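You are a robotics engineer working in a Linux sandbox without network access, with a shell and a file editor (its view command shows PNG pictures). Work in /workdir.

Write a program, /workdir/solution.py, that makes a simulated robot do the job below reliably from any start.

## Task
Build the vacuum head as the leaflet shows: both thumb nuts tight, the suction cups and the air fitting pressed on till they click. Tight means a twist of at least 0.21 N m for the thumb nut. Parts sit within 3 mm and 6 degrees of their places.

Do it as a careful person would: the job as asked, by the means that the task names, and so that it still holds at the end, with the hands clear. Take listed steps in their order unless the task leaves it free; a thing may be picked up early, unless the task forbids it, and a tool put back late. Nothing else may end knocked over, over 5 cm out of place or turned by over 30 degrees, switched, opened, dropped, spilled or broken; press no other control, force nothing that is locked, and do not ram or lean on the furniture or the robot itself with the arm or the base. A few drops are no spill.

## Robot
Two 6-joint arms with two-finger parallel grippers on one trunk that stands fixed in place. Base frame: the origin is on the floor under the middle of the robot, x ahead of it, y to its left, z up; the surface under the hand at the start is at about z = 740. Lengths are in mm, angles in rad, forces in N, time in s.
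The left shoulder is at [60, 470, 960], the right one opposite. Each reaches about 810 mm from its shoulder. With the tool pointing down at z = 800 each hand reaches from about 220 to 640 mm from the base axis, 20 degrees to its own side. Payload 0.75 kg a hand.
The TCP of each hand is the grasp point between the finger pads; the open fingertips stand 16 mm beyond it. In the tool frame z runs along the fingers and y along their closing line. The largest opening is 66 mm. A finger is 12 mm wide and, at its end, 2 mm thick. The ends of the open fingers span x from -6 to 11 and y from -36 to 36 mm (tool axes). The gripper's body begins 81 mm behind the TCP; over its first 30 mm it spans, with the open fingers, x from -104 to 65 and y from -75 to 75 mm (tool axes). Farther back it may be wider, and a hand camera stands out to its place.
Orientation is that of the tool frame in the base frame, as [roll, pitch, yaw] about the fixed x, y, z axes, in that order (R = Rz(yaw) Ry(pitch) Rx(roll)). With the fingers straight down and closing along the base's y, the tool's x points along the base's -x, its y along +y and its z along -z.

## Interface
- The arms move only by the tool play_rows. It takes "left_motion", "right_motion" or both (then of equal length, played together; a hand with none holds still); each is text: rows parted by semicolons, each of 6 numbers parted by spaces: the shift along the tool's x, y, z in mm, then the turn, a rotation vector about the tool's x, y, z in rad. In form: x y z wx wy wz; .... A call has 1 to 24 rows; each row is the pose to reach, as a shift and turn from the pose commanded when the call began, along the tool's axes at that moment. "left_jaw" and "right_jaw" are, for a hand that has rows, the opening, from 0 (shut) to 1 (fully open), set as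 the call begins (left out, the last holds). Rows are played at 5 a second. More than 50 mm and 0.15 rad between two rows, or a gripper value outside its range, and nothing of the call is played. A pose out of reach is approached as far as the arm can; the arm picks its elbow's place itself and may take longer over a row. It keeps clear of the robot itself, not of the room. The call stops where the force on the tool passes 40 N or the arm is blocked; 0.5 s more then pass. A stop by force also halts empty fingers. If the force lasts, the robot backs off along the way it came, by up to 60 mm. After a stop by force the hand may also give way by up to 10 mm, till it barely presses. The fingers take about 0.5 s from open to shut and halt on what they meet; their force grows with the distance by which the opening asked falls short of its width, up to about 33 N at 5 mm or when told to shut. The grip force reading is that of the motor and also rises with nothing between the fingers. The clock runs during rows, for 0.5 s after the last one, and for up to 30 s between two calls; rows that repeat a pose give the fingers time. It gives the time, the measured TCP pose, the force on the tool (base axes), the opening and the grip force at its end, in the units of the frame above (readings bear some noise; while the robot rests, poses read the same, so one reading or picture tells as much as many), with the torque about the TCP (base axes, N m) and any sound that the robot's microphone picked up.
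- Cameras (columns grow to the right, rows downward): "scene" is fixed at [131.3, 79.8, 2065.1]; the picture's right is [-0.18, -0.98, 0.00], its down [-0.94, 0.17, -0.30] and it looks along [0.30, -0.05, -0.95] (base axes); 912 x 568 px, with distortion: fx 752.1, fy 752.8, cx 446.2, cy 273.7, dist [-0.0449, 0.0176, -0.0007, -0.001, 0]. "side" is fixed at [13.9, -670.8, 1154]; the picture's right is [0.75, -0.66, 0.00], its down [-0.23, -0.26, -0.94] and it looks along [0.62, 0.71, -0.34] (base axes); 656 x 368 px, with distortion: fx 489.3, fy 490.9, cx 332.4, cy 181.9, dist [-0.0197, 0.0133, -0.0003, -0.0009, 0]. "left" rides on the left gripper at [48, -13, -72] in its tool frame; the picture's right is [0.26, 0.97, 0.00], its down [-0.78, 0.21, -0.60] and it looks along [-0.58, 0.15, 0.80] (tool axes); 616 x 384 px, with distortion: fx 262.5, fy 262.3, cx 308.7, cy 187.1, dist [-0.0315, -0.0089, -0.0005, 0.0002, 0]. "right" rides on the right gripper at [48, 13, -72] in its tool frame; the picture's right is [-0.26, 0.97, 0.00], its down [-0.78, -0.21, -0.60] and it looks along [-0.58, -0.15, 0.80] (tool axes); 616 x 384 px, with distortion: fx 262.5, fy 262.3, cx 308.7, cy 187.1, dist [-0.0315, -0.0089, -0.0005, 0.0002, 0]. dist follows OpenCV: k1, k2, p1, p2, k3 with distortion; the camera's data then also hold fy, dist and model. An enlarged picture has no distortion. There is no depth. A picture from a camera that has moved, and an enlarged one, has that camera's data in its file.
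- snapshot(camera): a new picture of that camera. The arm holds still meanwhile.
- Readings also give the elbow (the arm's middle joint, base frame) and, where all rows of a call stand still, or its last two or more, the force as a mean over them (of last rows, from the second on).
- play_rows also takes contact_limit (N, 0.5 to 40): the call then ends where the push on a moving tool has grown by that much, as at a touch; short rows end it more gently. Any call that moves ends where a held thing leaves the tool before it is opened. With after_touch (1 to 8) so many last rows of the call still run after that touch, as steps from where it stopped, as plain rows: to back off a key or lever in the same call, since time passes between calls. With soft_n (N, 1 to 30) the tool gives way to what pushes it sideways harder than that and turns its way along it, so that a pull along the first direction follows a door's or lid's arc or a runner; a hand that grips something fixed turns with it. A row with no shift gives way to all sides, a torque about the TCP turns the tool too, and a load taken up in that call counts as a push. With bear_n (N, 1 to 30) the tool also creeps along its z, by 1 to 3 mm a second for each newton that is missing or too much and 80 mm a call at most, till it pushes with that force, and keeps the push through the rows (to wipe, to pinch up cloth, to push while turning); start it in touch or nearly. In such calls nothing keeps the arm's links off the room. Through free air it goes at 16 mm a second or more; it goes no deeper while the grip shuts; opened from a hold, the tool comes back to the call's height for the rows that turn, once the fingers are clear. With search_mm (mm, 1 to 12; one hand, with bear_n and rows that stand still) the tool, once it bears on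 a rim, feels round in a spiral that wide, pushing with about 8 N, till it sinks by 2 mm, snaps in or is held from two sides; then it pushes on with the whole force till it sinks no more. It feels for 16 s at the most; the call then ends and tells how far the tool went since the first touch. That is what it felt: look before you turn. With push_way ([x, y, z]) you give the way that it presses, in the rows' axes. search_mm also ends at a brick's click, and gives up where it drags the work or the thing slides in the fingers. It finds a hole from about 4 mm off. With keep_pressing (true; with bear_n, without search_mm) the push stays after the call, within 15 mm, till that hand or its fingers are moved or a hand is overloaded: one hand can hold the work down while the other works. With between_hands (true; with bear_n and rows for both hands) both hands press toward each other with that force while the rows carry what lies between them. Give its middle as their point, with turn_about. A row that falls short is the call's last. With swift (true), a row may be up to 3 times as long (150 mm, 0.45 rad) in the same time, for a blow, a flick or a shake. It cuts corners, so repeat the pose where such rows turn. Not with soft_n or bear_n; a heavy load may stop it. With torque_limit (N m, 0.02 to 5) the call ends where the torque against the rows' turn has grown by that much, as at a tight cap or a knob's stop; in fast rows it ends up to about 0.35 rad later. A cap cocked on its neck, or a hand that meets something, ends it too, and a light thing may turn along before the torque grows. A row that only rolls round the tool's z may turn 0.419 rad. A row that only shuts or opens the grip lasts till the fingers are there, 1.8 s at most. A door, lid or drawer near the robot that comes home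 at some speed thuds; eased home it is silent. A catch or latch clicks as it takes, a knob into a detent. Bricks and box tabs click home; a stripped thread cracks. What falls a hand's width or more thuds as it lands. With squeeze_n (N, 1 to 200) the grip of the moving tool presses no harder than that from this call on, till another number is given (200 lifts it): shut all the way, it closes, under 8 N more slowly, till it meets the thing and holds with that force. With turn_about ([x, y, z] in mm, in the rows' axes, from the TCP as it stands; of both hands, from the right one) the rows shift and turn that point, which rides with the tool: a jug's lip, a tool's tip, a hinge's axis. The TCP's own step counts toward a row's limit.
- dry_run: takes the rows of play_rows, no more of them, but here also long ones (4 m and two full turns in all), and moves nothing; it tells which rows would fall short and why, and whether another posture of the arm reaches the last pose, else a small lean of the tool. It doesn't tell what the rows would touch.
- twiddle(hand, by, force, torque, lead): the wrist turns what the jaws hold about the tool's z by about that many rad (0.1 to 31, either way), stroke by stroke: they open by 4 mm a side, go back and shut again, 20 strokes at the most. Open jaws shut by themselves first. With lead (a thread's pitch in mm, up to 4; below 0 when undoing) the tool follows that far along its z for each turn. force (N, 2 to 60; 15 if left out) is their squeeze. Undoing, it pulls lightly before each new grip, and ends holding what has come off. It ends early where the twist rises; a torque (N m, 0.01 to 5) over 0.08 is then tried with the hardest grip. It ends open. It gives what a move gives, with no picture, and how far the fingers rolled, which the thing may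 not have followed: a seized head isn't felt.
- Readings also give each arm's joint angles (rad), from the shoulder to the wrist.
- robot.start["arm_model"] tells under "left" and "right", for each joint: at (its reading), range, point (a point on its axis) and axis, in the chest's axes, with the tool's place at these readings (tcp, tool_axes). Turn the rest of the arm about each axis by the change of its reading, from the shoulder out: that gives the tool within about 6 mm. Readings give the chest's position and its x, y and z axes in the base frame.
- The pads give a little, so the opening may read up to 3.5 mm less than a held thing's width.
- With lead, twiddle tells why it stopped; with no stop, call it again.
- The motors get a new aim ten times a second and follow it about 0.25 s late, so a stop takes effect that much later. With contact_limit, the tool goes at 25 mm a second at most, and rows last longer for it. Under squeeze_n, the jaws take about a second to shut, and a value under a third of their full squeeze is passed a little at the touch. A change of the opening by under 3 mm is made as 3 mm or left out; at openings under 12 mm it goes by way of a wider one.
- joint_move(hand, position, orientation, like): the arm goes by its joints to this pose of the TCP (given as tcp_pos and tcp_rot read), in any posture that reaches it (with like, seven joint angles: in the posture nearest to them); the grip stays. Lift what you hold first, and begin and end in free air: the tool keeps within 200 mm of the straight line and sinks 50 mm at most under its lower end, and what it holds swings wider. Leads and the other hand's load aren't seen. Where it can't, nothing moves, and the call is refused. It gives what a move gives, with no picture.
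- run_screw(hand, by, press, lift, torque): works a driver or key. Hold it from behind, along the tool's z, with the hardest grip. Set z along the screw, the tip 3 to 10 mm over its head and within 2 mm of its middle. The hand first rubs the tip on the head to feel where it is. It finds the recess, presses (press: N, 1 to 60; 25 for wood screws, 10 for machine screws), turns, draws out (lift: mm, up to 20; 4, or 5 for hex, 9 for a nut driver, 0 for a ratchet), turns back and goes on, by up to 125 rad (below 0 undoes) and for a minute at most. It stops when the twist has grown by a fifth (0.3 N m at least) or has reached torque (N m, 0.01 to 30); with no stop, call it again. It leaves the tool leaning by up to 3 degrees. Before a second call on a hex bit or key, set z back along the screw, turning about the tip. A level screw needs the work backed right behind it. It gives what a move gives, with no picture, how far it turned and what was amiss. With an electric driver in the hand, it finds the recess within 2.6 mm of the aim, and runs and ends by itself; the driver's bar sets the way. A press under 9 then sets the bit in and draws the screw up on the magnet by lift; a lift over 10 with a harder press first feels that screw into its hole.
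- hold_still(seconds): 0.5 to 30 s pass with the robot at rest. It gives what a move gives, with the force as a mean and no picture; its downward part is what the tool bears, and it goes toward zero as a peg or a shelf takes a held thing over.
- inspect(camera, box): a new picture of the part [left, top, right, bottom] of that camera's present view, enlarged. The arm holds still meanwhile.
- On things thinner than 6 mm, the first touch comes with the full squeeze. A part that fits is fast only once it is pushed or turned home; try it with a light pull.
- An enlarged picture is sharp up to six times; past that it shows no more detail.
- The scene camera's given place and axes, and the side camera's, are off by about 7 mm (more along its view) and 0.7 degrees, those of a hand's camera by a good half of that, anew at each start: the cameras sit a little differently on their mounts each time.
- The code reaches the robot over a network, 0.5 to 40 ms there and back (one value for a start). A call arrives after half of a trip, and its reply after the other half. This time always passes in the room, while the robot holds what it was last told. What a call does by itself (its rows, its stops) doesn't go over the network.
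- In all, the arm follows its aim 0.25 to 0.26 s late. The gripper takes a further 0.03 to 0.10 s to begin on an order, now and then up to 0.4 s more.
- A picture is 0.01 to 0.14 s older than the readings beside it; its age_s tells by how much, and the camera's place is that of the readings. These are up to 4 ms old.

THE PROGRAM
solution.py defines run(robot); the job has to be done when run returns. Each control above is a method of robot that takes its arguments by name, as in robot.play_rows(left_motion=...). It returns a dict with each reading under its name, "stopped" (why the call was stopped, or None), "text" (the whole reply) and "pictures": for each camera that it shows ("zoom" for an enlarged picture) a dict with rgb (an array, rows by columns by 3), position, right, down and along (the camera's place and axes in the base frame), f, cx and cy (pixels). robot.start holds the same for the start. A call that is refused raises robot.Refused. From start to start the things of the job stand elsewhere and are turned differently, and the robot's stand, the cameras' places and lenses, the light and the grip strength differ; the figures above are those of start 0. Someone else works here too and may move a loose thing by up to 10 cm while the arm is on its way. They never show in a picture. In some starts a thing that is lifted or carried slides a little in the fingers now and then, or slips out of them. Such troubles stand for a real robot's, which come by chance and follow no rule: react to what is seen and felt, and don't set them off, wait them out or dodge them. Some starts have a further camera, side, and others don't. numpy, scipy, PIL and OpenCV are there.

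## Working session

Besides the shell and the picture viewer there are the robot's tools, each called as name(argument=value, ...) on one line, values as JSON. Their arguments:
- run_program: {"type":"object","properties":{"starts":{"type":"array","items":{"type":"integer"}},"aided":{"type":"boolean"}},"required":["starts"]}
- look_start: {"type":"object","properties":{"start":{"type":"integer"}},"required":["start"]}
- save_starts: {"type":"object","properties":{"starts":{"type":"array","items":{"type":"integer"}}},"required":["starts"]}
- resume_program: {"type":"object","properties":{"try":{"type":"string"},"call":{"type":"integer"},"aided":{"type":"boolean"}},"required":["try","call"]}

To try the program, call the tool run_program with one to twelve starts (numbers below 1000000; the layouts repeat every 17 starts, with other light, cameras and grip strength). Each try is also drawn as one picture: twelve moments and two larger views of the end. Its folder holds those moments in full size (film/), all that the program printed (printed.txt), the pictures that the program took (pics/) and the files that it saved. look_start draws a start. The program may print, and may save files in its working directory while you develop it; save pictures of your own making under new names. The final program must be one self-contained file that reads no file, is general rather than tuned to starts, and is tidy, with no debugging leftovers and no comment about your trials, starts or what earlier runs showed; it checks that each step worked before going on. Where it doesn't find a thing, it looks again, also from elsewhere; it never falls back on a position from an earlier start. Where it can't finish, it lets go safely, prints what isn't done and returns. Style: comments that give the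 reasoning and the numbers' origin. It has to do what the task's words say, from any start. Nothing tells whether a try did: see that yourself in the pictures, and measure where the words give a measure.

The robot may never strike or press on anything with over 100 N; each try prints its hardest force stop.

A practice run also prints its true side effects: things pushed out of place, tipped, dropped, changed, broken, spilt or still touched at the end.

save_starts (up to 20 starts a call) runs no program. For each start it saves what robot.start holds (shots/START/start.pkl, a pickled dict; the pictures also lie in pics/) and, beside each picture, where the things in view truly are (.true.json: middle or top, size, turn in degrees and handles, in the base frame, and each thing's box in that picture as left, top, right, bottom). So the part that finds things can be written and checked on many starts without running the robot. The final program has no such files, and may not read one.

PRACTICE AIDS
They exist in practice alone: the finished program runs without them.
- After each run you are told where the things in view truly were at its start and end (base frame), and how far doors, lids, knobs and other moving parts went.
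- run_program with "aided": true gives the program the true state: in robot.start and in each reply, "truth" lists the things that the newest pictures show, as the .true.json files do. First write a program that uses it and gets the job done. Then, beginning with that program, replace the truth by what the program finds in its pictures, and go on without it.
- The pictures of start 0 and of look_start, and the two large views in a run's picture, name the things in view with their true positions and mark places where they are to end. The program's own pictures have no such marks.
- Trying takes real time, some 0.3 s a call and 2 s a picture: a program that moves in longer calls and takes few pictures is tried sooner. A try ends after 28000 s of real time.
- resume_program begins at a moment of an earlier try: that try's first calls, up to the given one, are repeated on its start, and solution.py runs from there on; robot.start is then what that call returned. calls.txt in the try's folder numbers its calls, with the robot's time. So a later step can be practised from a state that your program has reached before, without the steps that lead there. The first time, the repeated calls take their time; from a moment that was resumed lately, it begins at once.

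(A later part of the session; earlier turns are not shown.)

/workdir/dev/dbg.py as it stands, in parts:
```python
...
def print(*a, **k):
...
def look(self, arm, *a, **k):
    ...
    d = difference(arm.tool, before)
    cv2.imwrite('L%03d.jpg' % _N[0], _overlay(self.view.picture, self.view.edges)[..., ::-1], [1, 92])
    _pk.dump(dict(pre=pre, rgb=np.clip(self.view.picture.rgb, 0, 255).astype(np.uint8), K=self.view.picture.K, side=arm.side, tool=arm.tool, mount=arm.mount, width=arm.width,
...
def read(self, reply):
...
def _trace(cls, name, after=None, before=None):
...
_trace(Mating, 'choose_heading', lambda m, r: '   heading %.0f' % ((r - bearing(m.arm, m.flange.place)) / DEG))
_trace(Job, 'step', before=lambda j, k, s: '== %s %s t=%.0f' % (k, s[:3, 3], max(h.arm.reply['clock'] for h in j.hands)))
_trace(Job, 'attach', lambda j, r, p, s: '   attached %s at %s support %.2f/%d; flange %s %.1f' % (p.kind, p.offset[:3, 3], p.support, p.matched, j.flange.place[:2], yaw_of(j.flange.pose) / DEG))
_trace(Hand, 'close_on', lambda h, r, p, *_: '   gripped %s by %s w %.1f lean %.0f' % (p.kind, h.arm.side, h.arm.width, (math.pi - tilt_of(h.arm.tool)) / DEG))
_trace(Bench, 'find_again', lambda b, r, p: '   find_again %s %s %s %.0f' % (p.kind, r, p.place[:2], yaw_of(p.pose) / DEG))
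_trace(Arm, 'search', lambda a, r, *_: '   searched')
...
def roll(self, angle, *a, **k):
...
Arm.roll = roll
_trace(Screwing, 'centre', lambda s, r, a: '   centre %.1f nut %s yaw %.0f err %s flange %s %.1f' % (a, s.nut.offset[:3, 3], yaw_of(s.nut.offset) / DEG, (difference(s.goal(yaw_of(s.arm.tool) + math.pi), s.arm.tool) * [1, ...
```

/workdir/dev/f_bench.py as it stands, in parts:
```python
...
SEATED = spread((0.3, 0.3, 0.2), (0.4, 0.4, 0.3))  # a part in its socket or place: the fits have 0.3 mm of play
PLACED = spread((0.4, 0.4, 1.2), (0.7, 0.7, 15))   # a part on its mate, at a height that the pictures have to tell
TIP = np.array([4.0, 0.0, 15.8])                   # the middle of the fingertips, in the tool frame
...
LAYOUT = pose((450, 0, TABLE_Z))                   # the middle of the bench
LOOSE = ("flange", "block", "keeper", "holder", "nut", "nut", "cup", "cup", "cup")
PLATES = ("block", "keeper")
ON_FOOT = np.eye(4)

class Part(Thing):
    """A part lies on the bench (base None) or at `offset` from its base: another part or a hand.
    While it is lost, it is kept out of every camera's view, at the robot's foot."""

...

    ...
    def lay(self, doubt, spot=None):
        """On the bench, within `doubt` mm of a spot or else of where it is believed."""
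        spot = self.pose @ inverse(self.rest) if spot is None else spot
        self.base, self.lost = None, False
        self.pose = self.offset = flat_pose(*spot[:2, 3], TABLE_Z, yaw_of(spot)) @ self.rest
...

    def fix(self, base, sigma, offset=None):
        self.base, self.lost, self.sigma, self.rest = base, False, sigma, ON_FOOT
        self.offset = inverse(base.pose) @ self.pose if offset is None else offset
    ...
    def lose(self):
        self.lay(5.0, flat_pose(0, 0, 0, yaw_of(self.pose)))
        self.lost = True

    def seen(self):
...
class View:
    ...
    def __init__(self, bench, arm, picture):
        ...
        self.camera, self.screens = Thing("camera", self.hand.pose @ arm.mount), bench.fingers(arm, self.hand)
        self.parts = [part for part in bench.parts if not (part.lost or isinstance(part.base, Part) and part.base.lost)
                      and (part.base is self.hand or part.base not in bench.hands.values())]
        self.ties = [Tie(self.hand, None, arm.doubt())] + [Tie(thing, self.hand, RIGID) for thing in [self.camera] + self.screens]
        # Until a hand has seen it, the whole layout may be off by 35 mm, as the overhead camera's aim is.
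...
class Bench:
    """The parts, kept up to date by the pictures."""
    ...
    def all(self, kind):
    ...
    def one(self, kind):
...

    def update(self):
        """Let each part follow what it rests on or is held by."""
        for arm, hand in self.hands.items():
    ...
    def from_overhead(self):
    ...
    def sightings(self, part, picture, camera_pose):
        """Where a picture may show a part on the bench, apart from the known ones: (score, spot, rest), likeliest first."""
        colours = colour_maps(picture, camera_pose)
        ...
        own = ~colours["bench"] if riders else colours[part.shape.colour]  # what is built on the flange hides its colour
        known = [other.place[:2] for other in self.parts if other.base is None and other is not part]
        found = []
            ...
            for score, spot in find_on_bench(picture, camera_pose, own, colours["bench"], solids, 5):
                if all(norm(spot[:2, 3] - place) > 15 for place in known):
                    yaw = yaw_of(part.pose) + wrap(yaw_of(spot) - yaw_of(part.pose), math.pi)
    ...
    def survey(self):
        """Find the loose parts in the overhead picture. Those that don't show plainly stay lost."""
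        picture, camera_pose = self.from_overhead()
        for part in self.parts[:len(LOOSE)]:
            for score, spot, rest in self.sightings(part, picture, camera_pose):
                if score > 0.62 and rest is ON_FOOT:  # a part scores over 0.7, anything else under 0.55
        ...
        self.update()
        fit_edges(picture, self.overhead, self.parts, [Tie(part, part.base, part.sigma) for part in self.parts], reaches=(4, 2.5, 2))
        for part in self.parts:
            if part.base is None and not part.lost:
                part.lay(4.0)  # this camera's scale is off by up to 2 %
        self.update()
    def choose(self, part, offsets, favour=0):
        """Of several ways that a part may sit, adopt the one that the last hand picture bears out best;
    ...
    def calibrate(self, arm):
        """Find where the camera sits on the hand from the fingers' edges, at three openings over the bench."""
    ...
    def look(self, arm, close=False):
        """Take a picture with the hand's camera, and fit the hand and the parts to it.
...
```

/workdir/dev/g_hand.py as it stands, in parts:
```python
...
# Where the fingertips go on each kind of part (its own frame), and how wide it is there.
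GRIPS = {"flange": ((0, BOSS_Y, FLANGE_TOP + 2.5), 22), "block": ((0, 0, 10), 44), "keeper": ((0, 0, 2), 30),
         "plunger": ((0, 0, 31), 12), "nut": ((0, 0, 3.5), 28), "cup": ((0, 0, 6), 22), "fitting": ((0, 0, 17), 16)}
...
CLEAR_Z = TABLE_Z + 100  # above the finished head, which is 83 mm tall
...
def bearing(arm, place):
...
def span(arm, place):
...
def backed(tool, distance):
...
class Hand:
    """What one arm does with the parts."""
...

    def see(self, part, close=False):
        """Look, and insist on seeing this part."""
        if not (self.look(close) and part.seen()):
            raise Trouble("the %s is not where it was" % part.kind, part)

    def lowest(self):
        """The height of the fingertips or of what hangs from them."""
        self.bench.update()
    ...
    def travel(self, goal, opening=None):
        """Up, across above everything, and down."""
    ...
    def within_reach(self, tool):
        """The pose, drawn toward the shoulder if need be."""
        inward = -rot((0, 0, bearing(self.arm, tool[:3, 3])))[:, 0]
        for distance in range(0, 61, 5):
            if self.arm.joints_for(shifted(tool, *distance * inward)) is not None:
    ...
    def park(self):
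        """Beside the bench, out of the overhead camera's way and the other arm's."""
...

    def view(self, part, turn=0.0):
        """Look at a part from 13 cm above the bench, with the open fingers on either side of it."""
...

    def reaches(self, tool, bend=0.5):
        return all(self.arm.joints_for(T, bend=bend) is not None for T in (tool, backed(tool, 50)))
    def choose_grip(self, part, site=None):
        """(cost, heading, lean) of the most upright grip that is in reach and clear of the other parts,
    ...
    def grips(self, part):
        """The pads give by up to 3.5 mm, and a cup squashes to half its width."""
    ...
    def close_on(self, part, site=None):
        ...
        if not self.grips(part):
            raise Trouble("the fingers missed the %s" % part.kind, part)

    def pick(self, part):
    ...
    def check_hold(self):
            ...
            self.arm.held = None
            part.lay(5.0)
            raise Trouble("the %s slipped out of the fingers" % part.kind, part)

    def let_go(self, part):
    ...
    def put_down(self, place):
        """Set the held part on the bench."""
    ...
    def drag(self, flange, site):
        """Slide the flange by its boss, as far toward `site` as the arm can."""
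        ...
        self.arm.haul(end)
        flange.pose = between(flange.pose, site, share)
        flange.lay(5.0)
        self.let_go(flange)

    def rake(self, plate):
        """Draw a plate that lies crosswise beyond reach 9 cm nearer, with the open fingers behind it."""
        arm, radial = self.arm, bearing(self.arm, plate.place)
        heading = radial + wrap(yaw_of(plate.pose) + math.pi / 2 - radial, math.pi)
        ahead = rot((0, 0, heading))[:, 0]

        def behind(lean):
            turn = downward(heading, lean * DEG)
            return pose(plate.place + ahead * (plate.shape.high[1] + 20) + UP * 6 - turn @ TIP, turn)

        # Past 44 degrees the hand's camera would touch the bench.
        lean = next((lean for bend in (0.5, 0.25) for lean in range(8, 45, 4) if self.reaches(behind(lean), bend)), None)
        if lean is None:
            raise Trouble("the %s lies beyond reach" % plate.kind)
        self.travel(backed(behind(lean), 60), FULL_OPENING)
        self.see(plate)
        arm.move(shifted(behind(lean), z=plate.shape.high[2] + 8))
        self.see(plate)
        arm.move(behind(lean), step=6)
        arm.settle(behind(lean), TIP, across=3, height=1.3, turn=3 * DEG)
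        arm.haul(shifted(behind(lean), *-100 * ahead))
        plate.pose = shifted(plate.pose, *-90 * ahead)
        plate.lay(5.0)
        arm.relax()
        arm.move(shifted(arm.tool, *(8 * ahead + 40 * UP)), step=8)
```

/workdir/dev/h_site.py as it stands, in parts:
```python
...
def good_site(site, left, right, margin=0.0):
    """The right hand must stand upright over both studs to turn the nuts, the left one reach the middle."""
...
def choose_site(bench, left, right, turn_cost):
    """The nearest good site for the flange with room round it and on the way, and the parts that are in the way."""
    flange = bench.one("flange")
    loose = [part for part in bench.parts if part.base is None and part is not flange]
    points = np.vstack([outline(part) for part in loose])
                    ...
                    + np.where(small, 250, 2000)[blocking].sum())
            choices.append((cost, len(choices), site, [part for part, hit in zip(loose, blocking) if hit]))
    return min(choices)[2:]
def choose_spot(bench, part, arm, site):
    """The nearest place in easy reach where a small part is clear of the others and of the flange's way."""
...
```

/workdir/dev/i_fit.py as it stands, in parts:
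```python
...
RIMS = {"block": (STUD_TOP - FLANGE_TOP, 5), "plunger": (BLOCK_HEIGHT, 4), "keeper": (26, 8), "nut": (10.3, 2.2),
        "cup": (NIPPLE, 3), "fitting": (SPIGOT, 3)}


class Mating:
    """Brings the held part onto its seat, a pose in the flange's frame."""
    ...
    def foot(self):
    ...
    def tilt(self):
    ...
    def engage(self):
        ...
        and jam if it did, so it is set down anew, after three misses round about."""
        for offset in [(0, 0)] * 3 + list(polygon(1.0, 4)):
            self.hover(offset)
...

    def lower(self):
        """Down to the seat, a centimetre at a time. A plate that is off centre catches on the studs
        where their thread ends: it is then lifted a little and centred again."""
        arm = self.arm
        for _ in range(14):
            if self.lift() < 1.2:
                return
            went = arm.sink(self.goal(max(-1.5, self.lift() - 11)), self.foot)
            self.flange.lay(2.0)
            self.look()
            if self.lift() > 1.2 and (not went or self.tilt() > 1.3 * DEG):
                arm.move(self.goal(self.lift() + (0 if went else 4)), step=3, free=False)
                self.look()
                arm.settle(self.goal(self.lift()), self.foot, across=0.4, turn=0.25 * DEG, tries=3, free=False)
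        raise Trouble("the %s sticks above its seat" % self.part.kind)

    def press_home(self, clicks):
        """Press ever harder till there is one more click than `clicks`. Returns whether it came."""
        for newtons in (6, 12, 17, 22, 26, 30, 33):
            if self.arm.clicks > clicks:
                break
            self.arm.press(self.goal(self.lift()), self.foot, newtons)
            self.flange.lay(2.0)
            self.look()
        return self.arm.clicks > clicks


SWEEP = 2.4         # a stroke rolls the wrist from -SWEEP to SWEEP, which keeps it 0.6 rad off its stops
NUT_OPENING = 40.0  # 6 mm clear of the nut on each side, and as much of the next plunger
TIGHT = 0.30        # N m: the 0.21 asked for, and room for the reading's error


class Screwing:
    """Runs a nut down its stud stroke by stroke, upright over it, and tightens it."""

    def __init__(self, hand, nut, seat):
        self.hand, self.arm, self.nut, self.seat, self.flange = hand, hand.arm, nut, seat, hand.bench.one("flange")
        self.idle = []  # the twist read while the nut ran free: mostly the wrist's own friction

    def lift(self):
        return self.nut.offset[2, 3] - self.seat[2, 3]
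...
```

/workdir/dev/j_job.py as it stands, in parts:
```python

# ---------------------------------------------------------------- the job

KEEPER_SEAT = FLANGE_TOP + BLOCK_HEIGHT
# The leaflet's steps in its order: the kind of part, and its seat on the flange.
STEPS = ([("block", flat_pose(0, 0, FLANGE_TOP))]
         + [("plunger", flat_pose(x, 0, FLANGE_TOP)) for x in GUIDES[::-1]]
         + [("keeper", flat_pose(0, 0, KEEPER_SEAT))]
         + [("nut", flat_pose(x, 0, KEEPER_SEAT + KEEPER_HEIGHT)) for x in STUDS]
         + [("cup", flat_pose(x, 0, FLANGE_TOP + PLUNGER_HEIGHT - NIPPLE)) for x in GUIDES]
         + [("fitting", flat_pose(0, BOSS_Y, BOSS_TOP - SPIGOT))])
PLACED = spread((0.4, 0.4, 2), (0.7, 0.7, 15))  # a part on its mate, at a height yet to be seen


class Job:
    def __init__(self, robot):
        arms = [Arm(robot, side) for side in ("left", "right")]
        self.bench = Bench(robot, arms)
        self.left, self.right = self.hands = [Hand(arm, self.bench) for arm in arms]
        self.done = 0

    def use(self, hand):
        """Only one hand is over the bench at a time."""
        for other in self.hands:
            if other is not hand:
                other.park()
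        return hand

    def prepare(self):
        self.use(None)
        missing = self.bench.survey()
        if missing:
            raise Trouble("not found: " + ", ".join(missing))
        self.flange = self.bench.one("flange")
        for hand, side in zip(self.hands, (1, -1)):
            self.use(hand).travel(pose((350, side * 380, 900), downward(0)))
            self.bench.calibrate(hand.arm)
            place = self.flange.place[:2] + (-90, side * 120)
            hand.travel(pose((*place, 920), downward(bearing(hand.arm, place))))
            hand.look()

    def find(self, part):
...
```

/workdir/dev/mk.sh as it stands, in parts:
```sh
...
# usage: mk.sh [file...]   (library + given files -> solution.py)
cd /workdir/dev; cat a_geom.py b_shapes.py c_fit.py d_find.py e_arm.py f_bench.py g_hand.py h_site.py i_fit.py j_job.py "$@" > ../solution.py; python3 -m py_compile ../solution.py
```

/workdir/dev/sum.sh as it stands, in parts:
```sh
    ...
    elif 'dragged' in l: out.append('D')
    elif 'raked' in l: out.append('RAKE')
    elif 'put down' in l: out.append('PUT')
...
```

```bash
cd /workdir/dev; cat > ed.py <<'P'
def sub(fn, old, new, count=1):
    s=open(fn).read()
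    assert s.count(old)>=1, (fn, old[:60])
    if count==1: assert s.count(old)==1, (fn, 'multi', old[:60])
    open(fn,'w').write(s.replace(old,new))
def between(fn, a, b, new):
    s=open(fn).read(); i=s.index(a); j=s.index(b,i) if b else len(s)
    open(fn,'w').write(s[:i]+new+s[j:])
P
python3 - <<'P'
from ed import *
f='f_bench.py'
sub(f,'self.base, self.lost = None, False','self.base, self.astray = None, False')
sub(f,'self.base, self.lost, self.sigma, self.rest = base, False, sigma, ON_FOOT','self.base, self.astray, self.sigma, self.rest = base, False, sigma, ON_FOOT')
sub(f,'''        self.lost = True
''','''        self.astray, self.expected, self.matched = True, 0, 0

    @property
    def lost(self):
        return self.astray or isinstance(self.base, Part) and self.base.lost
''')
sub(f,'''        self.parts = [part for part in bench.parts if not (part.lost or isinstance(part.base, Part) and part.base.lost)
                      and (part.base is self.hand or part.base not in bench.hands.values())]
''','''        self.parts = [part for part in bench.known() if part.base is self.hand or part.base not in bench.hands.values()]
''')
sub(f,'''    def update(self):
        """Let each''','''    def known(self):
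        return [part for part in self.parts if not part.lost]

    def update(self):
        """Let each''')
sub(f,'known = [other.place[:2] for other in self.parts if other.base is None and other is not part]','taken = [other.place[:2] for other in self.known() if other.base is None]')
sub(f,'> 15 for place in known):','> 15 for place in taken):')
sub(f,'Where a picture may show a part on the bench, apart from the known ones','Where a picture may show a lost part on the bench, apart from the known ones')
sub(f,'''        fit_edges(picture, self.overhead, self.parts, [Tie(part, part.base, part.sigma) for part in self.parts], reaches=(4, 2.5, 2))
        for part in self.parts:
            if part.base is None and not part.lost:
''','''        found = self.known()
        if found:
            fit_edges(picture, self.overhead, found, [Tie(part, part.base, part.sigma) for part in found], reaches=(4, 2.5, 2))
        for part in found:
            if part.base is None:
''')
sub(f,'While it is lost, it is kept out of every camera\'s view, at the robot\'s foot.','While it is lost, it is put at the origin, where it is in nothing\'s way.')

g='g_hand.py'
sub(g,'"block": ((0, 0, 10), 44)','"block": ((0, 0, 4), 44)')
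sub(g,'PLATES = ("block", "keeper")\n','')
between(g,'    def see(self, part','    def lowest','''    def see(self, part, close=False):
        """Look, and insist on seeing this part."""
        if not (self.look(close) and part.seen()):
            part.lose()
            raise Trouble("the %s is not where it was" % part.kind)

''')
sub(g,'for distance in range(0, 61, 5):','for distance in range(0, 301, 5):')
between(g,'    def view(self, part','    def reaches','''    def view(self, part):
        """Look at a part from 12 cm above its foot, or from as near as the arm gets. Returns whether it is there."""
        tool = backed(pose(part.place + UP * 40, downward(bearing(self.arm, part.place), 0.2)), 80)
        self.travel(self.within_reach(tool), FULL_OPENING)
        return self.look() and part.seen()

    def withdraw(self):
        """Get clear of the work after a step that went wrong."""
        arm = self.arm
        if self.lowest() < CLEAR_Z - 5:
            if not arm.held:
                arm.relax()
                arm.jaws(min(FULL_OPENING, arm.width + 8))
            arm.move(self.within_reach(shifted(arm.tool, z=30)), step=6, free=False)

''')
sub(g,'''            raise Trouble("the fingers missed the %s" % part.kind, part)''','''            part.lose()
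            raise Trouble("the fingers missed the %s" % part.kind)''')
sub(g,'''            part.lay(5.0)
            raise Trouble("the %s slipped out of the fingers" % part.kind, part)''','''            part.lose()
            raise Trouble("the %s slipped out of the fingers" % part.kind)''')
sub(g,'''        flange.pose = between(flange.pose, site, share)
        flange.lay(5.0)
        self.let_go(flange)''','''        self.let_go(flange)
        flange.lay(5.0, between(flange.pose, site, share))
        flange.lose()''')
between(g,'    def rake(self, plate):',None,'''    def rake(self, plate):
        """With the open fingers behind it, draw a plate that lies beyond reach 8 cm nearer, or tip one over that stands on edge."""
        arm, radial = self.arm, bearing(self.arm, plate.place)
        heading = radial + wrap(yaw_of(plate.pose) + math.pi / 2 - radial, math.pi)
        ahead, top = rot((0, 0, heading))[:, 0], 2 * (apply(plate.pose, plate.shape.middle)[2] - TABLE_Z)
        height, way = (6, 100) if plate.rest is ON_FOOT else (top - 6, 65)

        def behind(lean):
            turn, place = downward(heading, lean * DEG), apply(plate.pose, plate.shape.middle) + ahead * (plate.shape.high[1] + 20)
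            return pose(np.r_[place[:2], TABLE_Z + height] - turn @ TIP, turn)

        # Past 44 degrees the hand's camera would touch the bench.
        lean = next((lean for bend in (0.5, 0.25) for lean in range(8, 45, 4) if self.reaches(behind(lean), bend)), None)
        if lean is None:
            raise Trouble("the %s lies beyond reach" % plate.kind)
        self.travel(backed(behind(lean), 60), FULL_OPENING)
        self.see(plate)
        arm.move(shifted(behind(lean), z=top - height + 14))
        self.see(plate)
        arm.move(behind(lean), step=6)
        arm.settle(behind(lean), TIP, across=3, height=1.3, turn=3 * DEG)
        arm.haul(shifted(behind(lean), *-way * ahead))
        plate.lose()
        arm.relax()
        arm.move(shifted(arm.tool, *(8 * ahead + 50 * UP)), step=8)
''')

h='h_site.py'
sub(h,'''    """The nearest good site for the flange with room round it and on the way, and the parts that are in the way."""''','''    """The nearest good site for the flange with room round it and on the way, and the small parts that have to make room."""''')
sub(h,'loose = [part for part in bench.parts if part.base is None and part is not flange]','loose = [part for part in bench.known() if part.base is None and part is not flange]')
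sub(h,'for part, hit in zip(loose, blocking) if hit]','for part, hit in zip(loose, blocking & small) if hit]')

i='i_fit.py'
sub(i,'''        "cup": (NIPPLE, 3), "fitting": (SPIGOT, 3)}
''','''        "cup": (NIPPLE, 3), "fitting": (SPIGOT, 3)}
PUSH_FITS = ("cup", "fitting")
PUSHES = (6, 12, 17, 22, 26, 30, 33)  # N: push fits take up to 30, and the robot stops at 40
''')
sub(i,'''        for offset in [(0, 0)] * 3''','''        self.part.home = self.flange, self.seat
        for offset in [(0, 0)] * 3''')
between(i,'    def lower(self):',None,'''    def lower(self):
        """Down to the seat, a centimetre at a time. A plate that is off centre catches on the studs where their
        thread ends: it is then lifted a little and centred again. Close to the seat a part may as well drop."""
        arm = self.arm
        for _ in range(20):
            went = arm.sink(self.goal(max(-1.5, self.lift() - 11)), self.foot)
            self.flange.lay(2.0)
            self.look()
            if self.lift() < (1.2 if went else 7):
                return
            if not went or self.tilt() > 1.3 * DEG:
                arm.move(self.goal(self.lift() + (0 if went else 4)), step=3, free=False)
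                self.look()
                arm.settle(self.goal(self.lift()), self.foot, across=0.4, turn=0.25 * DEG, tries=3, free=False)

    def press_home(self):
        """Press ever harder till it clicks."""
        for newtons in PUSHES:
            if not self.arm.clicked:
                self.arm.press(self.goal(self.lift()), self.foot, newtons)
                self.flange.lay(2.0)
                self.look()


def push(hand, part):
    """Press a part that has stopped short of its seat home with the shut fingertips:
    a plate at its higher end, between the plungers and the stud, anything else on its top."""
    arm, flange = hand.arm, part.base
    point = np.array([math.copysign(55, part.pose[2, 0]) if part.kind in PLATES else 0, 0, part.shape.high[2]])
    turn = downward(bearing(arm, part.place))

    def goal(above):
        return pose(apply(part.pose, point) + UP * above - turn @ TIP, turn)

    hand.travel(goal(45), 0)
    hand.see(flange)
    arm.move(goal(14), step=8)
    hand.see(flange, close=True)
    arm.move(goal(7), step=5)
    arm.settle(goal(4), TIP, across=0.7, turn=3 * DEG)
    arm.sink(goal(-RIMS[part.kind][0] - 3), TIP)
    for newtons in PUSHES + (36,) if part.kind in PUSH_FITS else PUSHES[:2]:
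        if not arm.clicked:
            arm.press(shifted(goal(0), z=-arm.error(goal(0), TIP)[2]), TIP, newtons)
    arm.relax()
    arm.move(shifted(arm.tool, z=30), step=8, free=False)


SWEEP = 2.4         # a stroke rolls the wrist from -SWEEP to SWEEP, which keeps it 0.6 rad off its stops
PITCH = 1.25        # of the M8 studs
NUT_OPENING = 40.0  # 6 mm clear of the nut on each side, and as much of the next plunger
TIGHT = 0.30        # N m: the 0.21 asked for, and room for the reading's error


class Screwing:
    """Runs a nut down its stud stroke by stroke, upright over it, and tightens it."""

    def __init__(self, hand, nut, seat):
        self.hand, self.arm, self.nut, self.seat, self.flange = hand, hand.arm, nut, seat, nut.base
        self.idle = []  # the twist read while the nut ran free: mostly the wrist's own friction

    def lift(self):
        return self.nut.offset[2, 3] - self.seat[2, 3]

    def goal(self, heading, above=0.0, inset=0.0):
        """The fingertips 4 mm up the nut, whose axis lies `inset` along the tool's x."""
        place = apply(self.flange.pose, self.seat[:3, 3]) + UP * (max(0, self.lift() / 2) + 4 + TIP[2] + above)
        return pose(place, downward(heading)) @ pose((-inset, 0, 0))

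    def centre(self, across, inset=0.0):
        arm = self.arm
        self.flange.lay(2.5)
        self.hand.see(self.flange, close=True)
        goal = self.goal(yaw_of(arm.tool) + math.pi, inset=inset)
        if norm(difference(goal, arm.tool)[3:]) > 1.3 * DEG:
            arm.move(goal, step=3)
        arm.settle(goal, np.array([0, 0, 10.0]), across=across, height=1.6, turn=1.0, tries=4)

    def grip(self, roll, inset=0.0):
        """Take the nut with the wrist rolled so. Returns that roll as it reads."""
        self.centre(2.0)
        self.arm.roll(roll - self.arm.q[5])
        self.centre(0.9, inset)
        self.arm.jaws(0)
        if not self.hand.grips(self.nut):
            raise Trouble("the fingers missed the nut on its stud")
        return self.arm.q[5]

    def release(self, start):
        turned = self.arm.q[5] - start
        self.nut.offset = self.nut.offset @ flat_pose(0, 0, -min(self.lift(), turned * PITCH / (2 * math.pi)), -turned)
        self.arm.relax()
        self.arm.jaws(NUT_OPENING)

    def stroke(self):
        """Returns whether the nut ran free. Near the seat it goes slower, as a stop takes 0.25 s to act."""
        start = self.grip(-SWEEP)
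        free = self.arm.roll(SWEEP - start, 0.4 if self.lift() > 2 else 0.22, torque_limit=0.15)
        if free:
            self.idle.append(self.arm.twist())
        self.release(start)
        return free

    def tighten(self):
        """Turn on by 2 degrees at a time till the mean of three readings shows the twist. The tool's axis runs along
        the pads' edge, where a hard twist would squeeze the nut out; for this short turn it can lie in their middle."""
        arm, twists = self.arm, []
        start, width = self.grip(-0.4, inset=3.0), arm.width
        while len(twists) < 20 and arm.width > width - 1.5:
            arm.roll(0.035, 0.018)
            twists.append(arm.twist() - (np.median(self.idle) if self.idle else 0.06))
            if len(twists) >= 3 and np.mean(twists[-3:]) > TIGHT:
                break
        self.release(start)
        return np.mean(twists[-3:]) > TIGHT

    def run(self):
        arm, heading = self.arm, bearing(self.arm, self.flange.place)
        self.hand.travel(self.goal(heading, 45), NUT_OPENING)
        self.hand.see(self.flange)
        arm.move(self.goal(heading, 20), step=8)
        self.hand.see(self.flange, close=True)
        arm.move(self.goal(heading, 2), step=5)
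        # The wrist's friction alone ends a stroke now and then, so well above the seat it takes two stops in a row.
        stops = int(self.lift() < 1.5)
        for _ in range(16):  # 7 mm of thread take 8 strokes
            if stops > (self.lift() > 3.5) and self.tighten():
                arm.move(shifted(arm.tool, z=30), step=8)
                return
            stops = 0 if self.stroke() else stops + 1
        raise Trouble("the nut didn't come tight")
''')

open('j_job.py','w').write('''

# ---------------------------------------------------------------- the job

KEEPER_SEAT = FLANGE_TOP + BLOCK_HEIGHT
# The leaflet's steps in its order: the kind of part, and its seat on the flange.
STEPS = ([("block", flat_pose(0, 0, FLANGE_TOP))]
         + [("plunger", flat_pose(x, 0, FLANGE_TOP)) for x in GUIDES[::-1]]
         + [("keeper", flat_pose(0, 0, KEEPER_SEAT))]
         + [("nut", flat_pose(x, 0, KEEPER_SEAT + KEEPER_HEIGHT)) for x in STUDS]
         + [("cup", flat_pose(x, 0, FLANGE_TOP + PLUNGER_HEIGHT - NIPPLE)) for x in GUIDES]
         + [("fitting", flat_pose(0, BOSS_Y, BOSS_TOP - SPIGOT))])
HOME = 2.0  # mm above its seat at which a part counts as down: the pictures are good to 1 mm, and the task allows 3


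class Job:
    def __init__(self, robot):
        self.arms = [Arm(robot, side) for side in ("left", "right")]
        self.bench = Bench(robot, self.arms)
        self.left, self.right = self.hands = [Hand(arm, self.bench) for arm in self.arms]
        self.flange, self.done = self.bench.one("flange"), []

    def use(self, hand):
        """Only one hand is over the bench at a time."""
        for other in self.hands:
            if other is not hand:
                other.park()
        return hand

    def nearest(self, part):
        """The empty hand that is nearest to a part."""
        return self.use(min(self.hands, key=lambda hand: (hand.arm.held is not None, span(hand.arm, part.place))))

    def hand_for(self, part, site=None):
        """The empty hand with the better grip on a part; None if none reaches it."""
        costs = [math.inf if hand.arm.held else hand.choose_grip(part, site)[0] + 0.01 * span(hand.arm, part.place)
                 for hand in self.hands]
        return self.use(self.hands[int(np.argmin(costs))]) if min(costs) < math.inf else None

    def prepare(self):
        """Survey the bench from overhead, then let each hand find its camera and itself."""
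        self.use(None)
        self.bench.survey()
        for hand, side in zip(self.hands, (1, -1)):
            self.use(hand).travel(pose((350, side * 380, 900), downward(0)))
            self.bench.calibrate(hand.arm)
            place = LAYOUT[:2, 3] + (-90, side * 120)
            hand.travel(pose((*place, 920), downward(bearing(hand.arm, place))))
            hand.look()
        for part in self.bench.parts[:len(LOOSE)]:
            if part.lost or part.kind in ("flange", "holder") and not self.confirm(part):
                self.find(part)

    def confirm(self, part):
        """Look at a part on the bench from close by. Returns whether it is there.
        From afar the two ends of the flange and of the holder look alike."""
        hand = self.nearest(part)
        if hand.view(part) and part.kind in ("flange", "holder"):
            self.bench.choose(part, [part.offset, part.offset @ flat_pose(0, 0, 0, math.pi)], favour=15)
            hand.look()
        if not part.seen():
            part.lose()
        return not part.lost

    def height(self, part):
        """How high above the seat that is its home the last picture shows a part; None if at no height."""
        base, seat = part.home
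        part.fix(base, PLACED, seat)
        if self.bench.choose(part, [seat @ flat_pose(0, 0, lift) for lift in np.arange(0, RIMS[part.kind][0] + 1, 1.5)]) > 0.65:
            return part.offset[2, 3] - seat[2, 3]
        part.lose()

    def lookouts(self):
        """Pictures of the whole bench with their cameras' poses: from overhead, then from the hands."""
        self.use(None)
        yield self.bench.from_overhead()
        for hand, side in zip(self.hands, (1, -1)):
            for y in () if hand.arm.held else (120, 380):
                self.use(hand).travel(pose((320, side * y, 980), downward(0)), FULL_OPENING)
                hand.look()
                yield self.bench.view.picture, hand.arm.tool @ hand.arm.mount

    def find(self, part):
        """Look for a lost part at its home, then all over the bench. Returns whether it was found."""
        if part.home:
            base, seat = part.home
            if (not base.lost and self.confirm(base)) or self.find(base):
                part.fix(base, PLACED, seat)
                self.nearest(part).view(part)
                if self.height(part) is not None:
                    return True
        for picture, camera_pose in self.lookouts():
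            for score, spot, rest in self.bench.sightings(part, picture, camera_pose)[:3]:
                if score > 0.35:
                    part.rest = rest
                    part.lay(5.0, spot)
                    self.bench.update()
                    if self.confirm(part):
                        return True
        return False

    def need(self, part):
        if part.lost and not self.find(part):
            raise Trouble("the %s can't be found" % part.kind)

    def place_flange(self):
        """Slide the flange to where both arms can work on it, clearing small parts out of its way first."""
        for attempt in range(6):
            self.need(self.flange)
            if good_site(self.flange.pose, *self.arms, margin=15):
                return
            site, blocking = choose_site(self.bench, *self.arms, turn_cost=8 if attempt else 0.3)
            for part in blocking:
                hand = self.fetch(part)
                hand.put_down(choose_spot(self.bench, part, hand.arm, site))
            hand = self.hand_for(self.flange, site)
            if hand:
                hand.drag(self.flange, site)
        raise Trouble("the flange doesn't come within reach")

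    def fetch(self, part):
        """Returns the hand that then holds the part."""
        for _ in range(4):
            self.need(part)
            hand = self.hand_for(part) if part.rest is ON_FOOT else None
            if hand:
                hand.pick(part)
                return hand
            if part.kind in PLATES:
                self.nearest(part).rake(part)
        raise Trouble("the %s can't be taken" % part.kind)

    def attach(self, part, seat):
        """Set a part on its mate and as far down as it goes; a nut stays where its thread begins."""
        self.place_flange()
        hand = next((hand for hand in self.hands if hand.arm.held is part), None) or self.fetch(part)
        for arm in self.arms:
            arm.clicked = False
        mating = Mating(self.use(hand), seat)
        mating.line_up()
        mating.engage()
        if part.kind in PUSH_FITS:
            mating.press_home()
        elif part.kind != "nut":
            mating.lower()
        part.fix(self.flange, PLACED, seat @ flat_pose(0, 0, max(0, mating.lift())))
        hand.let_go(part)
        return hand

    def gap(self, part, hand):
        """Look how high above its seat a part has stayed."""
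        self.flange.lay(2.5)
        hand.view(part)
        if not self.flange.seen():
            self.flange.lose()
        if self.flange.lost or self.height(part) is None:
            raise Trouble("the %s doesn't show on the head" % part.kind)
        return part.offset[2, 3] - part.home[1][2, 3]

    def step(self, part, seat):
        self.need(self.flange)
        self.need(part)
        gap = self.gap(part, self.nearest(part) if part.base is self.flange else self.attach(part, seat))
        if part.kind == "nut":
            self.place_flange()
            Screwing(self.use(self.right), part, seat).run()
            gap = self.gap(part, self.right)
        elif gap > HOME or part.kind in PUSH_FITS and not any(arm.clicked for arm in self.arms):
            push(self.use(self.right), part)
            gap = self.gap(part, self.right)
        if gap > HOME:
            raise Trouble("the %s stands %.0f mm above its seat" % (part.kind, gap))
        part.fix(self.flange, SEATED, flat_pose(*seat[:3, 3], yaw_of(part.offset) * (part.kind == "nut")))
        self.done.append(part)

    def persist(self, action, *arguments):
        """What goes wrong mostly does so by chance, so each step gets several tries."""
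        for attempt in range(7, -1, -1):
            try:
                for hand in self.hands if attempt < 7 else ():
                    hand.withdraw()
                return action(*arguments)
            except Trouble as trouble:
                if not attempt:
                    raise
                print("Trying again:", trouble)

    def build(self):
        self.persist(self.prepare)
        for kind, seat in STEPS:
            self.persist(self.step, next(part for part in self.bench.all(kind) if part not in self.done), seat)

    def leave(self):
        """Set down what is still held, and take the hands away."""
        for hand in self.hands:
            hand.withdraw()
            if hand.arm.held:
                self.use(hand).put_down(choose_spot(self.bench, hand.arm.held, hand.arm, self.flange.pose))
        self.use(None)


def run(robot):
    job = Job(robot)
    try:
        job.build()
    except Trouble as trouble:
        print("Not finished, as %s. Not done: %s." % (trouble, ", ".join(kind for kind, _ in STEPS[len(job.done):])))
    try:
        job.persist(job.leave)
    except Trouble as trouble:
        print("The hands are not clear, as %s." % trouble)
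''')

d='dbg.py'
sub(d,"lambda j, k, s: '== %s %s t=%.0f' % (k, s[:3, 3]","lambda j, k, s: '== %s %s t=%.0f' % (k.kind, s[:3, 3]")
sub(d,"_trace(Bench, 'find_again', lambda b, r, p: '   find_again %s %s %s %.0f' % (p.kind, r, p.place[:2], yaw_of(p.pose) / DEG))",
"""_trace(Job, 'find', lambda b, r, p: '   find %s %s %s %.0f' % (p.kind, r, p.place, yaw_of(p.pose) / DEG))
_trace(Job, 'confirm', lambda b, r, p: '   confirm %s %s %s %.0f' % (p.kind, r, p.place, yaw_of(p.pose) / DEG))
_trace(Job, 'gap', lambda b, r, p, h: '   gap %s %.1f' % (p.kind, r))
_trace(Bench, 'choose', lambda b, r, p, o, **k: '   choose %s %.2f %s' % (p.kind, r, p.offset[:3, 3]))
_trace(Bench, 'sightings', lambda b, r, p, *_: '   sightings %s %s' % (p.kind, ['%.2f %s%s' % (s, T[:2, 3], '' if rest is ON_FOOT else ' edge') for s, T, rest in r[:3]]))
_push = push
def push(h, p):
    print('   pushing', p.kind); _push(h, p)""")
sub(d,"lambda s, r, a: '   centre","lambda s, r, a, *_: '   centre")
sub(d,"    cv2.imwrite('L%03d.jpg'","    if not self.view.parts: return r\n    cv2.imwrite('L%03d.jpg'")
sub('sum.sh',"    elif 'raked' in l","    elif 'pushing' in l: out.append('PUSH')\n    elif l.startswith('   gap'): out.append('g'+l.split()[2])\n    elif l.startswith('   find'): out.append('F' if 'True' in l else 'F!')\n    elif 'raked' in l")
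P
./mk.sh dbg.py && python3 -m pyflakes ../solution.py 2>&1 | head; python3 - <<'P'
import sys; sys.path.insert(0,'/workdir/dev')
from t25 import *
import time
for d in sorted(glob.glob('/workdir/runs/026_*'))[:4]:
    s=int(d.split('start')[1]); f=sorted(glob.glob(d+'/pics/*scene.png'),key=lambda f:int(os.path.basename(f).split('_')[0]))
    f=[x for x in f if not os.path.basename(x).startswith('000')][0]
    j=job(s); pic=load(f); j.bench.from_overhead=lambda:(pic,j.bench.overhead.pose)
    t=time.time(); j.bench.survey(); print(s,'%.1f'%(time.time()-t),[(p.kind[:2],p.place[:2].round(),round(yaw_of(p.pose)/DEG)) for p in j.bench.parts[:9]])
P
```

```text
python3.13: No module named pyflakes
10 6.1 [('fl', array([517.,  -7.]), -123), ('bl', array([391., 265.]), -84), ('ke', array([643., 226.]), -110), ('ho', array([ 579., -325.]), -77), ('nu', array([ 566., -188.]), 179), ('nu', array([ 380., -278.]), 180), ('cu', array([ 503., -321.]), 180), ('cu', array([ 467., -252.]), -180), ('cu', array([ 406., -231.]), 180)]
11 6.0 [('fl', array([527.,  18.]), -64), ('bl', array([395., 273.]), -106), ('ke', array([563., 270.]), -89), ('ho', array([ 605., -236.]), -75), ('nu', array([ 412., -286.]), -180), ('nu', array([ 363., -165.]), 180), ('cu', array([ 461., -351.]), 180), ('cu', array([ 504., -185.]), 180), ('cu', array([ 456., -165.]), -180)]
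14 5.8 [('fl', array([526., -11.]), -72), ('bl', array([492., 276.]), -95), ('ke', array([603., 222.]), -61), ('ho', array([ 600., -239.]), -78), ('nu', array([ 442., -163.]), -180), ('nu', array([ 359., -186.]), 180), ('cu', array([ 505., -347.]), 180), ('cu', array([ 464., -243.]), -180), ('cu', array([ 495., -182.]), -180)]
15 5.6 [('fl', array([500., -40.]), -74), ('bl', array([400., 184.]), -114), ('ke', array([551., 240.]), -112), ('ho', array([ 581., -311.]), -80), ('nu', array([ 468., -202.]), -180), ('nu', array([ 350., -159.]), 180), ('cu', array([ 517., -184.]), -180), ('cu', array([ 505., -247.]), 180), ('cu', array([ 610., -185.]), 180)]
```

```bash
cd /workdir/dev; python3 - <<'P'
from ed import *
sub('g_hand.py','''        self.travel(self.within_reach(tool), FULL_OPENING)
        return''','''        self.travel(self.within_reach(tool))
        if self.arm.width < FULL_OPENING - 5:
            self.arm.jaws(FULL_OPENING)
        return''')
sub('f_bench.py','''        for part in self.parts[:len(LOOSE)]:
            for score, spot, rest in self.sightings(part, picture, camera_pose):''','''        for part in self.parts:
            for score, spot, rest in self.sightings(part, picture, camera_pose) if part.astray else ():''')
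j='j_job.py'
between(j,'    def height(self, part):','    def lookouts','''    def shows_at_home(self, part, hand):
        """Look whether a part is on the seat that is its home, and at what height. If not, it is lost."""
        base, seat = part.home
        hand.view(part)
        if self.bench.choose(part, [seat @ flat_pose(0, 0, lift) for lift in np.arange(0, RIMS[part.kind][0] + 1, 1.5)]) < 0.65:
            part.lose()
        return not part.lost

''')
between(j,'    def find(self, part):','        for picture, camera_pose in self.lookouts','''    def find_at_home(self, part):
        """If the part doesn't show there, its base may have been moved with it."""
        base, seat = part.home
        for _ in range(2):
            part.fix(base, PLACED, seat)
            if base.lost and not self.find(base):
                break
            if self.shows_at_home(part, self.nearest(part)):
                return True
            if self.confirm(base):
                break
        part.lose()
        return False

    def find(self, part):
        """Look for a lost part at its home, then all over the bench. Returns whether it was found."""
        if part.home and self.find_at_home(part):
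            return True
''')
between(j,'    def gap(self, part, hand):','    def step','''    def gap(self, part, hand):
        """Look how high above its seat a part has stayed."""
        self.flange.lay(2.5)
        if not self.shows_at_home(part, hand):
            raise Trouble("the %s doesn't show on the head" % part.kind)
        return part.offset[2, 3] - part.home[1][2, 3]

''')
sub(j,"        base, seat = part.home\n        hand.view(part)","        seat = part.home[1]\n        hand.view(part)")
sub(j,"        for part in self.bench.parts[:len(LOOSE)]:\n            if part.lost or","        for part in self.bench.parts:\n            if part.astray or")
P
./mk.sh dbg.py; cd ..; f=$(find runs/026_start14 -name trace.txt); awk '/== cup/{c++} c>=3' $f | grep -v "^  L" | cut -c1-150
```

```text
== cup [32.  0. 62.] t=931
   gripped cup by right w 13.3 lean 8
   heading 90
   hover: t 963 lift 12.8 (rim 8) err [-0.1 -0.1  0. ] tilt 0.2 F [-1.5 -3.   0.1] w 20.5
   seen: t 968 lift 2.7 (rim 8) err [1.3 0.3 0.1] tilt 0.9 F [-2.7 -4.   1. ] w 20.5
   caught True: t 968 lift 2.7 (rim 8) err [1.3 0.3 0.1] tilt 0.9 F [-2.7 -4.   1. ] w 20.5
   press 6 F [ 1.1  3.3 10.2]
   seen: t 970 lift 1.1 (rim 8) err [-0.3 -0.1 -0.3] tilt 0.5 F [ 1.1  3.3 10.2] w 20.5
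  TEXT heard: snap
   press 12 F [-2.7  0.4 15.1]
   seen: t 972 lift 0.0 (rim 8) err [-0.2  0.6 -0.4] tilt 0.3 F [-2.7  0.4 15.1] w 20.5
   attached cup at [32.06 -0.02 62.26] support 0.88/98; flange [354.55 -22.34] -25.2
== fitting [  0.  -41.   13.8] t=976
   gripped fitting by right w 14.6 lean 8
   heading 0
   hover: t 1009 lift 16.3 (rim 12) err [-1.  -0.3  0.2] tilt 0.8 F [ 2.1  1.6 -1.1] w 14.6
   seen: t 1013 lift 8.6 (rim 12) err [-0.3  0.3 -0.2] tilt 1.1 F [-0.2 -1.  -0.1] w 14.6
   caught True: t 1013 lift 8.6 (rim 12) err [-0.3  0.3 -0.2] tilt 1.1 F [-0.2 -1.  -0.1] w 14.6
   press 6 F [5.  6.9 0.8]
   seen: t 1015 lift 3.5 (rim 12) err [0.1 0.4 0. ] tilt 0.1 F [5.  6.9 0.8] w 14.6
   press 12 F [2.3 3.3 9.3]
   seen: t 1017 lift 0.5 (rim 12) err [-0.   0.2  0.1] tilt 0.1 F [2.3 3.3 9.3] w 14.6
   press 17 F [ 3.6  3.9 15.6]
   seen: t 1018 lift 0.5 (rim 12) err [ 0.1  0.2 -0.3] tilt 0.3 F [ 3.6  3.9 15.6] w 14.6
   press 22 F [ 4.2  5.3 19.9]
   seen: t 1020 lift 0.4 (rim 12) err [-0.   0.2 -0.2] tilt 0.3 F [ 4.2  5.3 19.9] w 14.6
   press 26 F [ 4.5  7.4 21. ]
   seen: t 1022 lift 0.4 (rim 12) err [-0.1  0.1  0.1] tilt 0.9 F [ 4.5  7.4 21. ] w 14.6
  TEXT heard: snap
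   press 30 F [ 4.2  5.9 22.7]
   seen: t 1024 lift -3.0 (rim 12) err [0.4 0.8 0. ] tilt 0.4 F [ 4.2  5.9 22.7] w 14.3
   attached fitting at [  0.09 -40.99  14.08] support 0.96/101; flange [351.3  -27.49] -26.0
```

run_program(starts=[10,11,14], aided=true)

```text
start 10: the program ran to its end; ended at 1165 s after 983 calls; force stops 0; side effects: none; picture: runs/027_start10/film.png
truly, at the start (base frame, mm): flange plate middle [526.0, 13.0, 769.0], turned -123.0 degrees; guide block middle [400.0, 288.0, 752.0], turned -84.0 degrees; keeper plate middle [654.0, 251.0, 745.0], turned -110.0 degrees; brass plunger middle [574.0, -245.0, 773.0], turned -77.0 degrees; brass plunger middle [583.0, -286.0, 773.0], turned -77.0 degrees; brass plunger middle [593.0, -327.0, 773.0], turned -77.0 degrees; suction cup middle [415.0, -213.0, 751.0], turned -76.0 degrees; suction cup middle [477.0, -233.0, 751.0], turned -118.0 degrees; suction cup middle [513.0, -303.0, 751.0], turned -86.0 degrees; thumb nut middle [576.0, -168.0, 748.0], turned -70.0 degrees; thumb nut middle [388.0, -259.0, 748.0], turned -94.0 degrees; air fitting middle [602.0, -368.0, 766.0], turned -77.0 degrees
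truly, at the end (base frame, mm): flange plate middle [365.0, -37.0, 769.0], turned -38.0 degrees; guide block middle [366.0, -37.0, 764.0], turned -38.0 degrees; keeper plate middle [366.0, -38.0, 781.0], turned 142.0 degrees; brass plunger middle [391.0, -57.0, 781.0], turned -27.0 degrees; brass plunger middle [366.0, -37.0, 781.0], turned -114.0 degrees; brass plunger middle [341.0, -17.0, 781.0], turned -94.0 degrees; suction cup middle [391.0, -57.0, 814.0], turned 37.0 degrees; suction cup middle [366.0, -37.0, 814.0], turned -17.0 degrees; suction cup middle [341.0, -17.0, 814.0], turned -49.0 degrees; thumb nut middle [304.0, 11.0, 794.0], turned -129.0 degrees; thumb nut middle [427.0, -86.0, 794.0], turned -99.0 degrees; air fitting middle [340.0, -70.0, 772.0], turned -30.0 degrees
Trying again: the plunger stands 3 mm above its seat
Trying again: the plunger stands 2 mm above its seat

start 11: the program ran to its end; ended at 1252 s after 1096 calls; force stops 0; side effects: none; picture: runs/027_start11/film.png
truly, at the start (base frame, mm): flange plate middle [525.0, 26.0, 769.0], turned -64.0 degrees; guide block middle [393.0, 284.0, 752.0], turned -106.0 degrees; keeper plate middle [563.0, 282.0, 745.0], turned -89.0 degrees; brass plunger middle [586.0, -168.0, 773.0], turned -75.0 degrees; brass plunger middle [597.0, -209.0, 773.0], turned -75.0 degrees; brass plunger middle [607.0, -250.0, 773.0], turned -75.0 degrees; suction cup middle [452.0, -158.0, 751.0], turned -127.0 degrees; suction cup middle [501.0, -179.0, 751.0], turned -68.0 degrees; suction cup middle [457.0, -345.0, 751.0], turned -106.0 degrees; thumb nut middle [358.0, -158.0, 748.0], turned -65.0 degrees; thumb nut middle [407.0, -280.0, 748.0], turned -92.0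 degrees; air fitting middle [618.0, -290.0, 766.0], turned -75.0 degrees; plunger holder middle [602.0, -229.0, 750.0], turned -75.0 degrees
truly, at the end (base frame, mm): flange plate middle [354.0, -25.0, 769.0], turned -37.0 degrees; guide block middle [353.0, -25.0, 764.0], turned 143.0 degrees; keeper plate middle [353.0, -25.0, 781.0], turned -37.0 degrees; brass plunger middle [379.0, -45.0, 781.0], turned -39.0 degrees; brass plunger middle [354.0, -25.0, 781.0], turned -109.0 degrees; brass plunger middle [328.0, -6.0, 781.0], turned -91.0 degrees; suction cup middle [379.0, -45.0, 814.0], turned -19.0 degrees; suction cup middle [354.0, -25.0, 814.0], turned 64.0 degrees; suction cup middle [328.0, -6.0, 814.0], turned -66.0 degrees; thumb nut middle [416.0, -72.0, 794.0], turned -89.0 degrees; thumb nut middle [291.0, 22.0, 794.0], turned -107.0 degrees; air fitting middle [329.0, -58.0, 772.0], turned -38.0 degrees

start 14: the program ran to its end; ended at 1124 s after 1001 calls; force stops 0; side effects: none; picture: runs/027_start14/film.png
truly, at the start (base frame, mm): flange plate middle [519.0, -13.0, 769.0], turned -72.0 degrees; guide block middle [484.0, 277.0, 752.0], turned -95.0 degrees; keeper plate middle [595.0, 223.0, 745.0], turned -61.0 degrees; brass plunger middle [581.0, -180.0, 773.0], turned -78.0 degrees; brass plunger middle [590.0, -221.0, 773.0], turned -78.0 degrees; brass plunger middle [599.0, -263.0, 773.0], turned -78.0 degrees; suction cup middle [489.0, -186.0, 751.0], turned -113.0 degrees; suction cup middle [457.0, -248.0, 751.0], turned -126.0 degrees; suction cup middle [500.0, -352.0, 751.0], turned -56.0 degrees; thumb nut middle [435.0, -167.0, 748.0], turned -90.0 degrees; thumb nut middle [351.0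, -191.0, 748.0], turned -89.0 degrees; air fitting middle [607.0, -304.0, 766.0], turned -78.0 degrees; plunger holder middle [594.0, -242.0, 750.0], turned -78.0 degrees
truly, at the end (base frame, mm): flange plate middle [352.0, -16.0, 769.0], turned -28.0 degrees; guide block middle [352.0, -16.0, 764.0], turned 152.0 degrees; keeper plate middle [353.0, -17.0, 781.0], turned -28.0 degrees; brass plunger middle [380.0, -31.0, 781.0], turned -40.0 degrees; brass plunger middle [352.0, -16.0, 781.0], turned -82.0 degrees; brass plunger middle [324.0, -1.0, 781.0], turned -91.0 degrees; suction cup middle [380.0, -31.0, 814.0], turned 1.0 degrees; suction cup middle [352.0, -16.0, 814.0], turned -7.0 degrees; suction cup middle [324.0, -1.0, 814.0], turned -15.0 degrees; thumb nut middle [283.0, 20.0, 794.0], turned -163.0 degrees; thumb nut middle [421.0, -53.0, 794.0], turned -106.0 degrees; air fitting middle [333.0, -53.0, 772.0], turned -44.0 degrees
```

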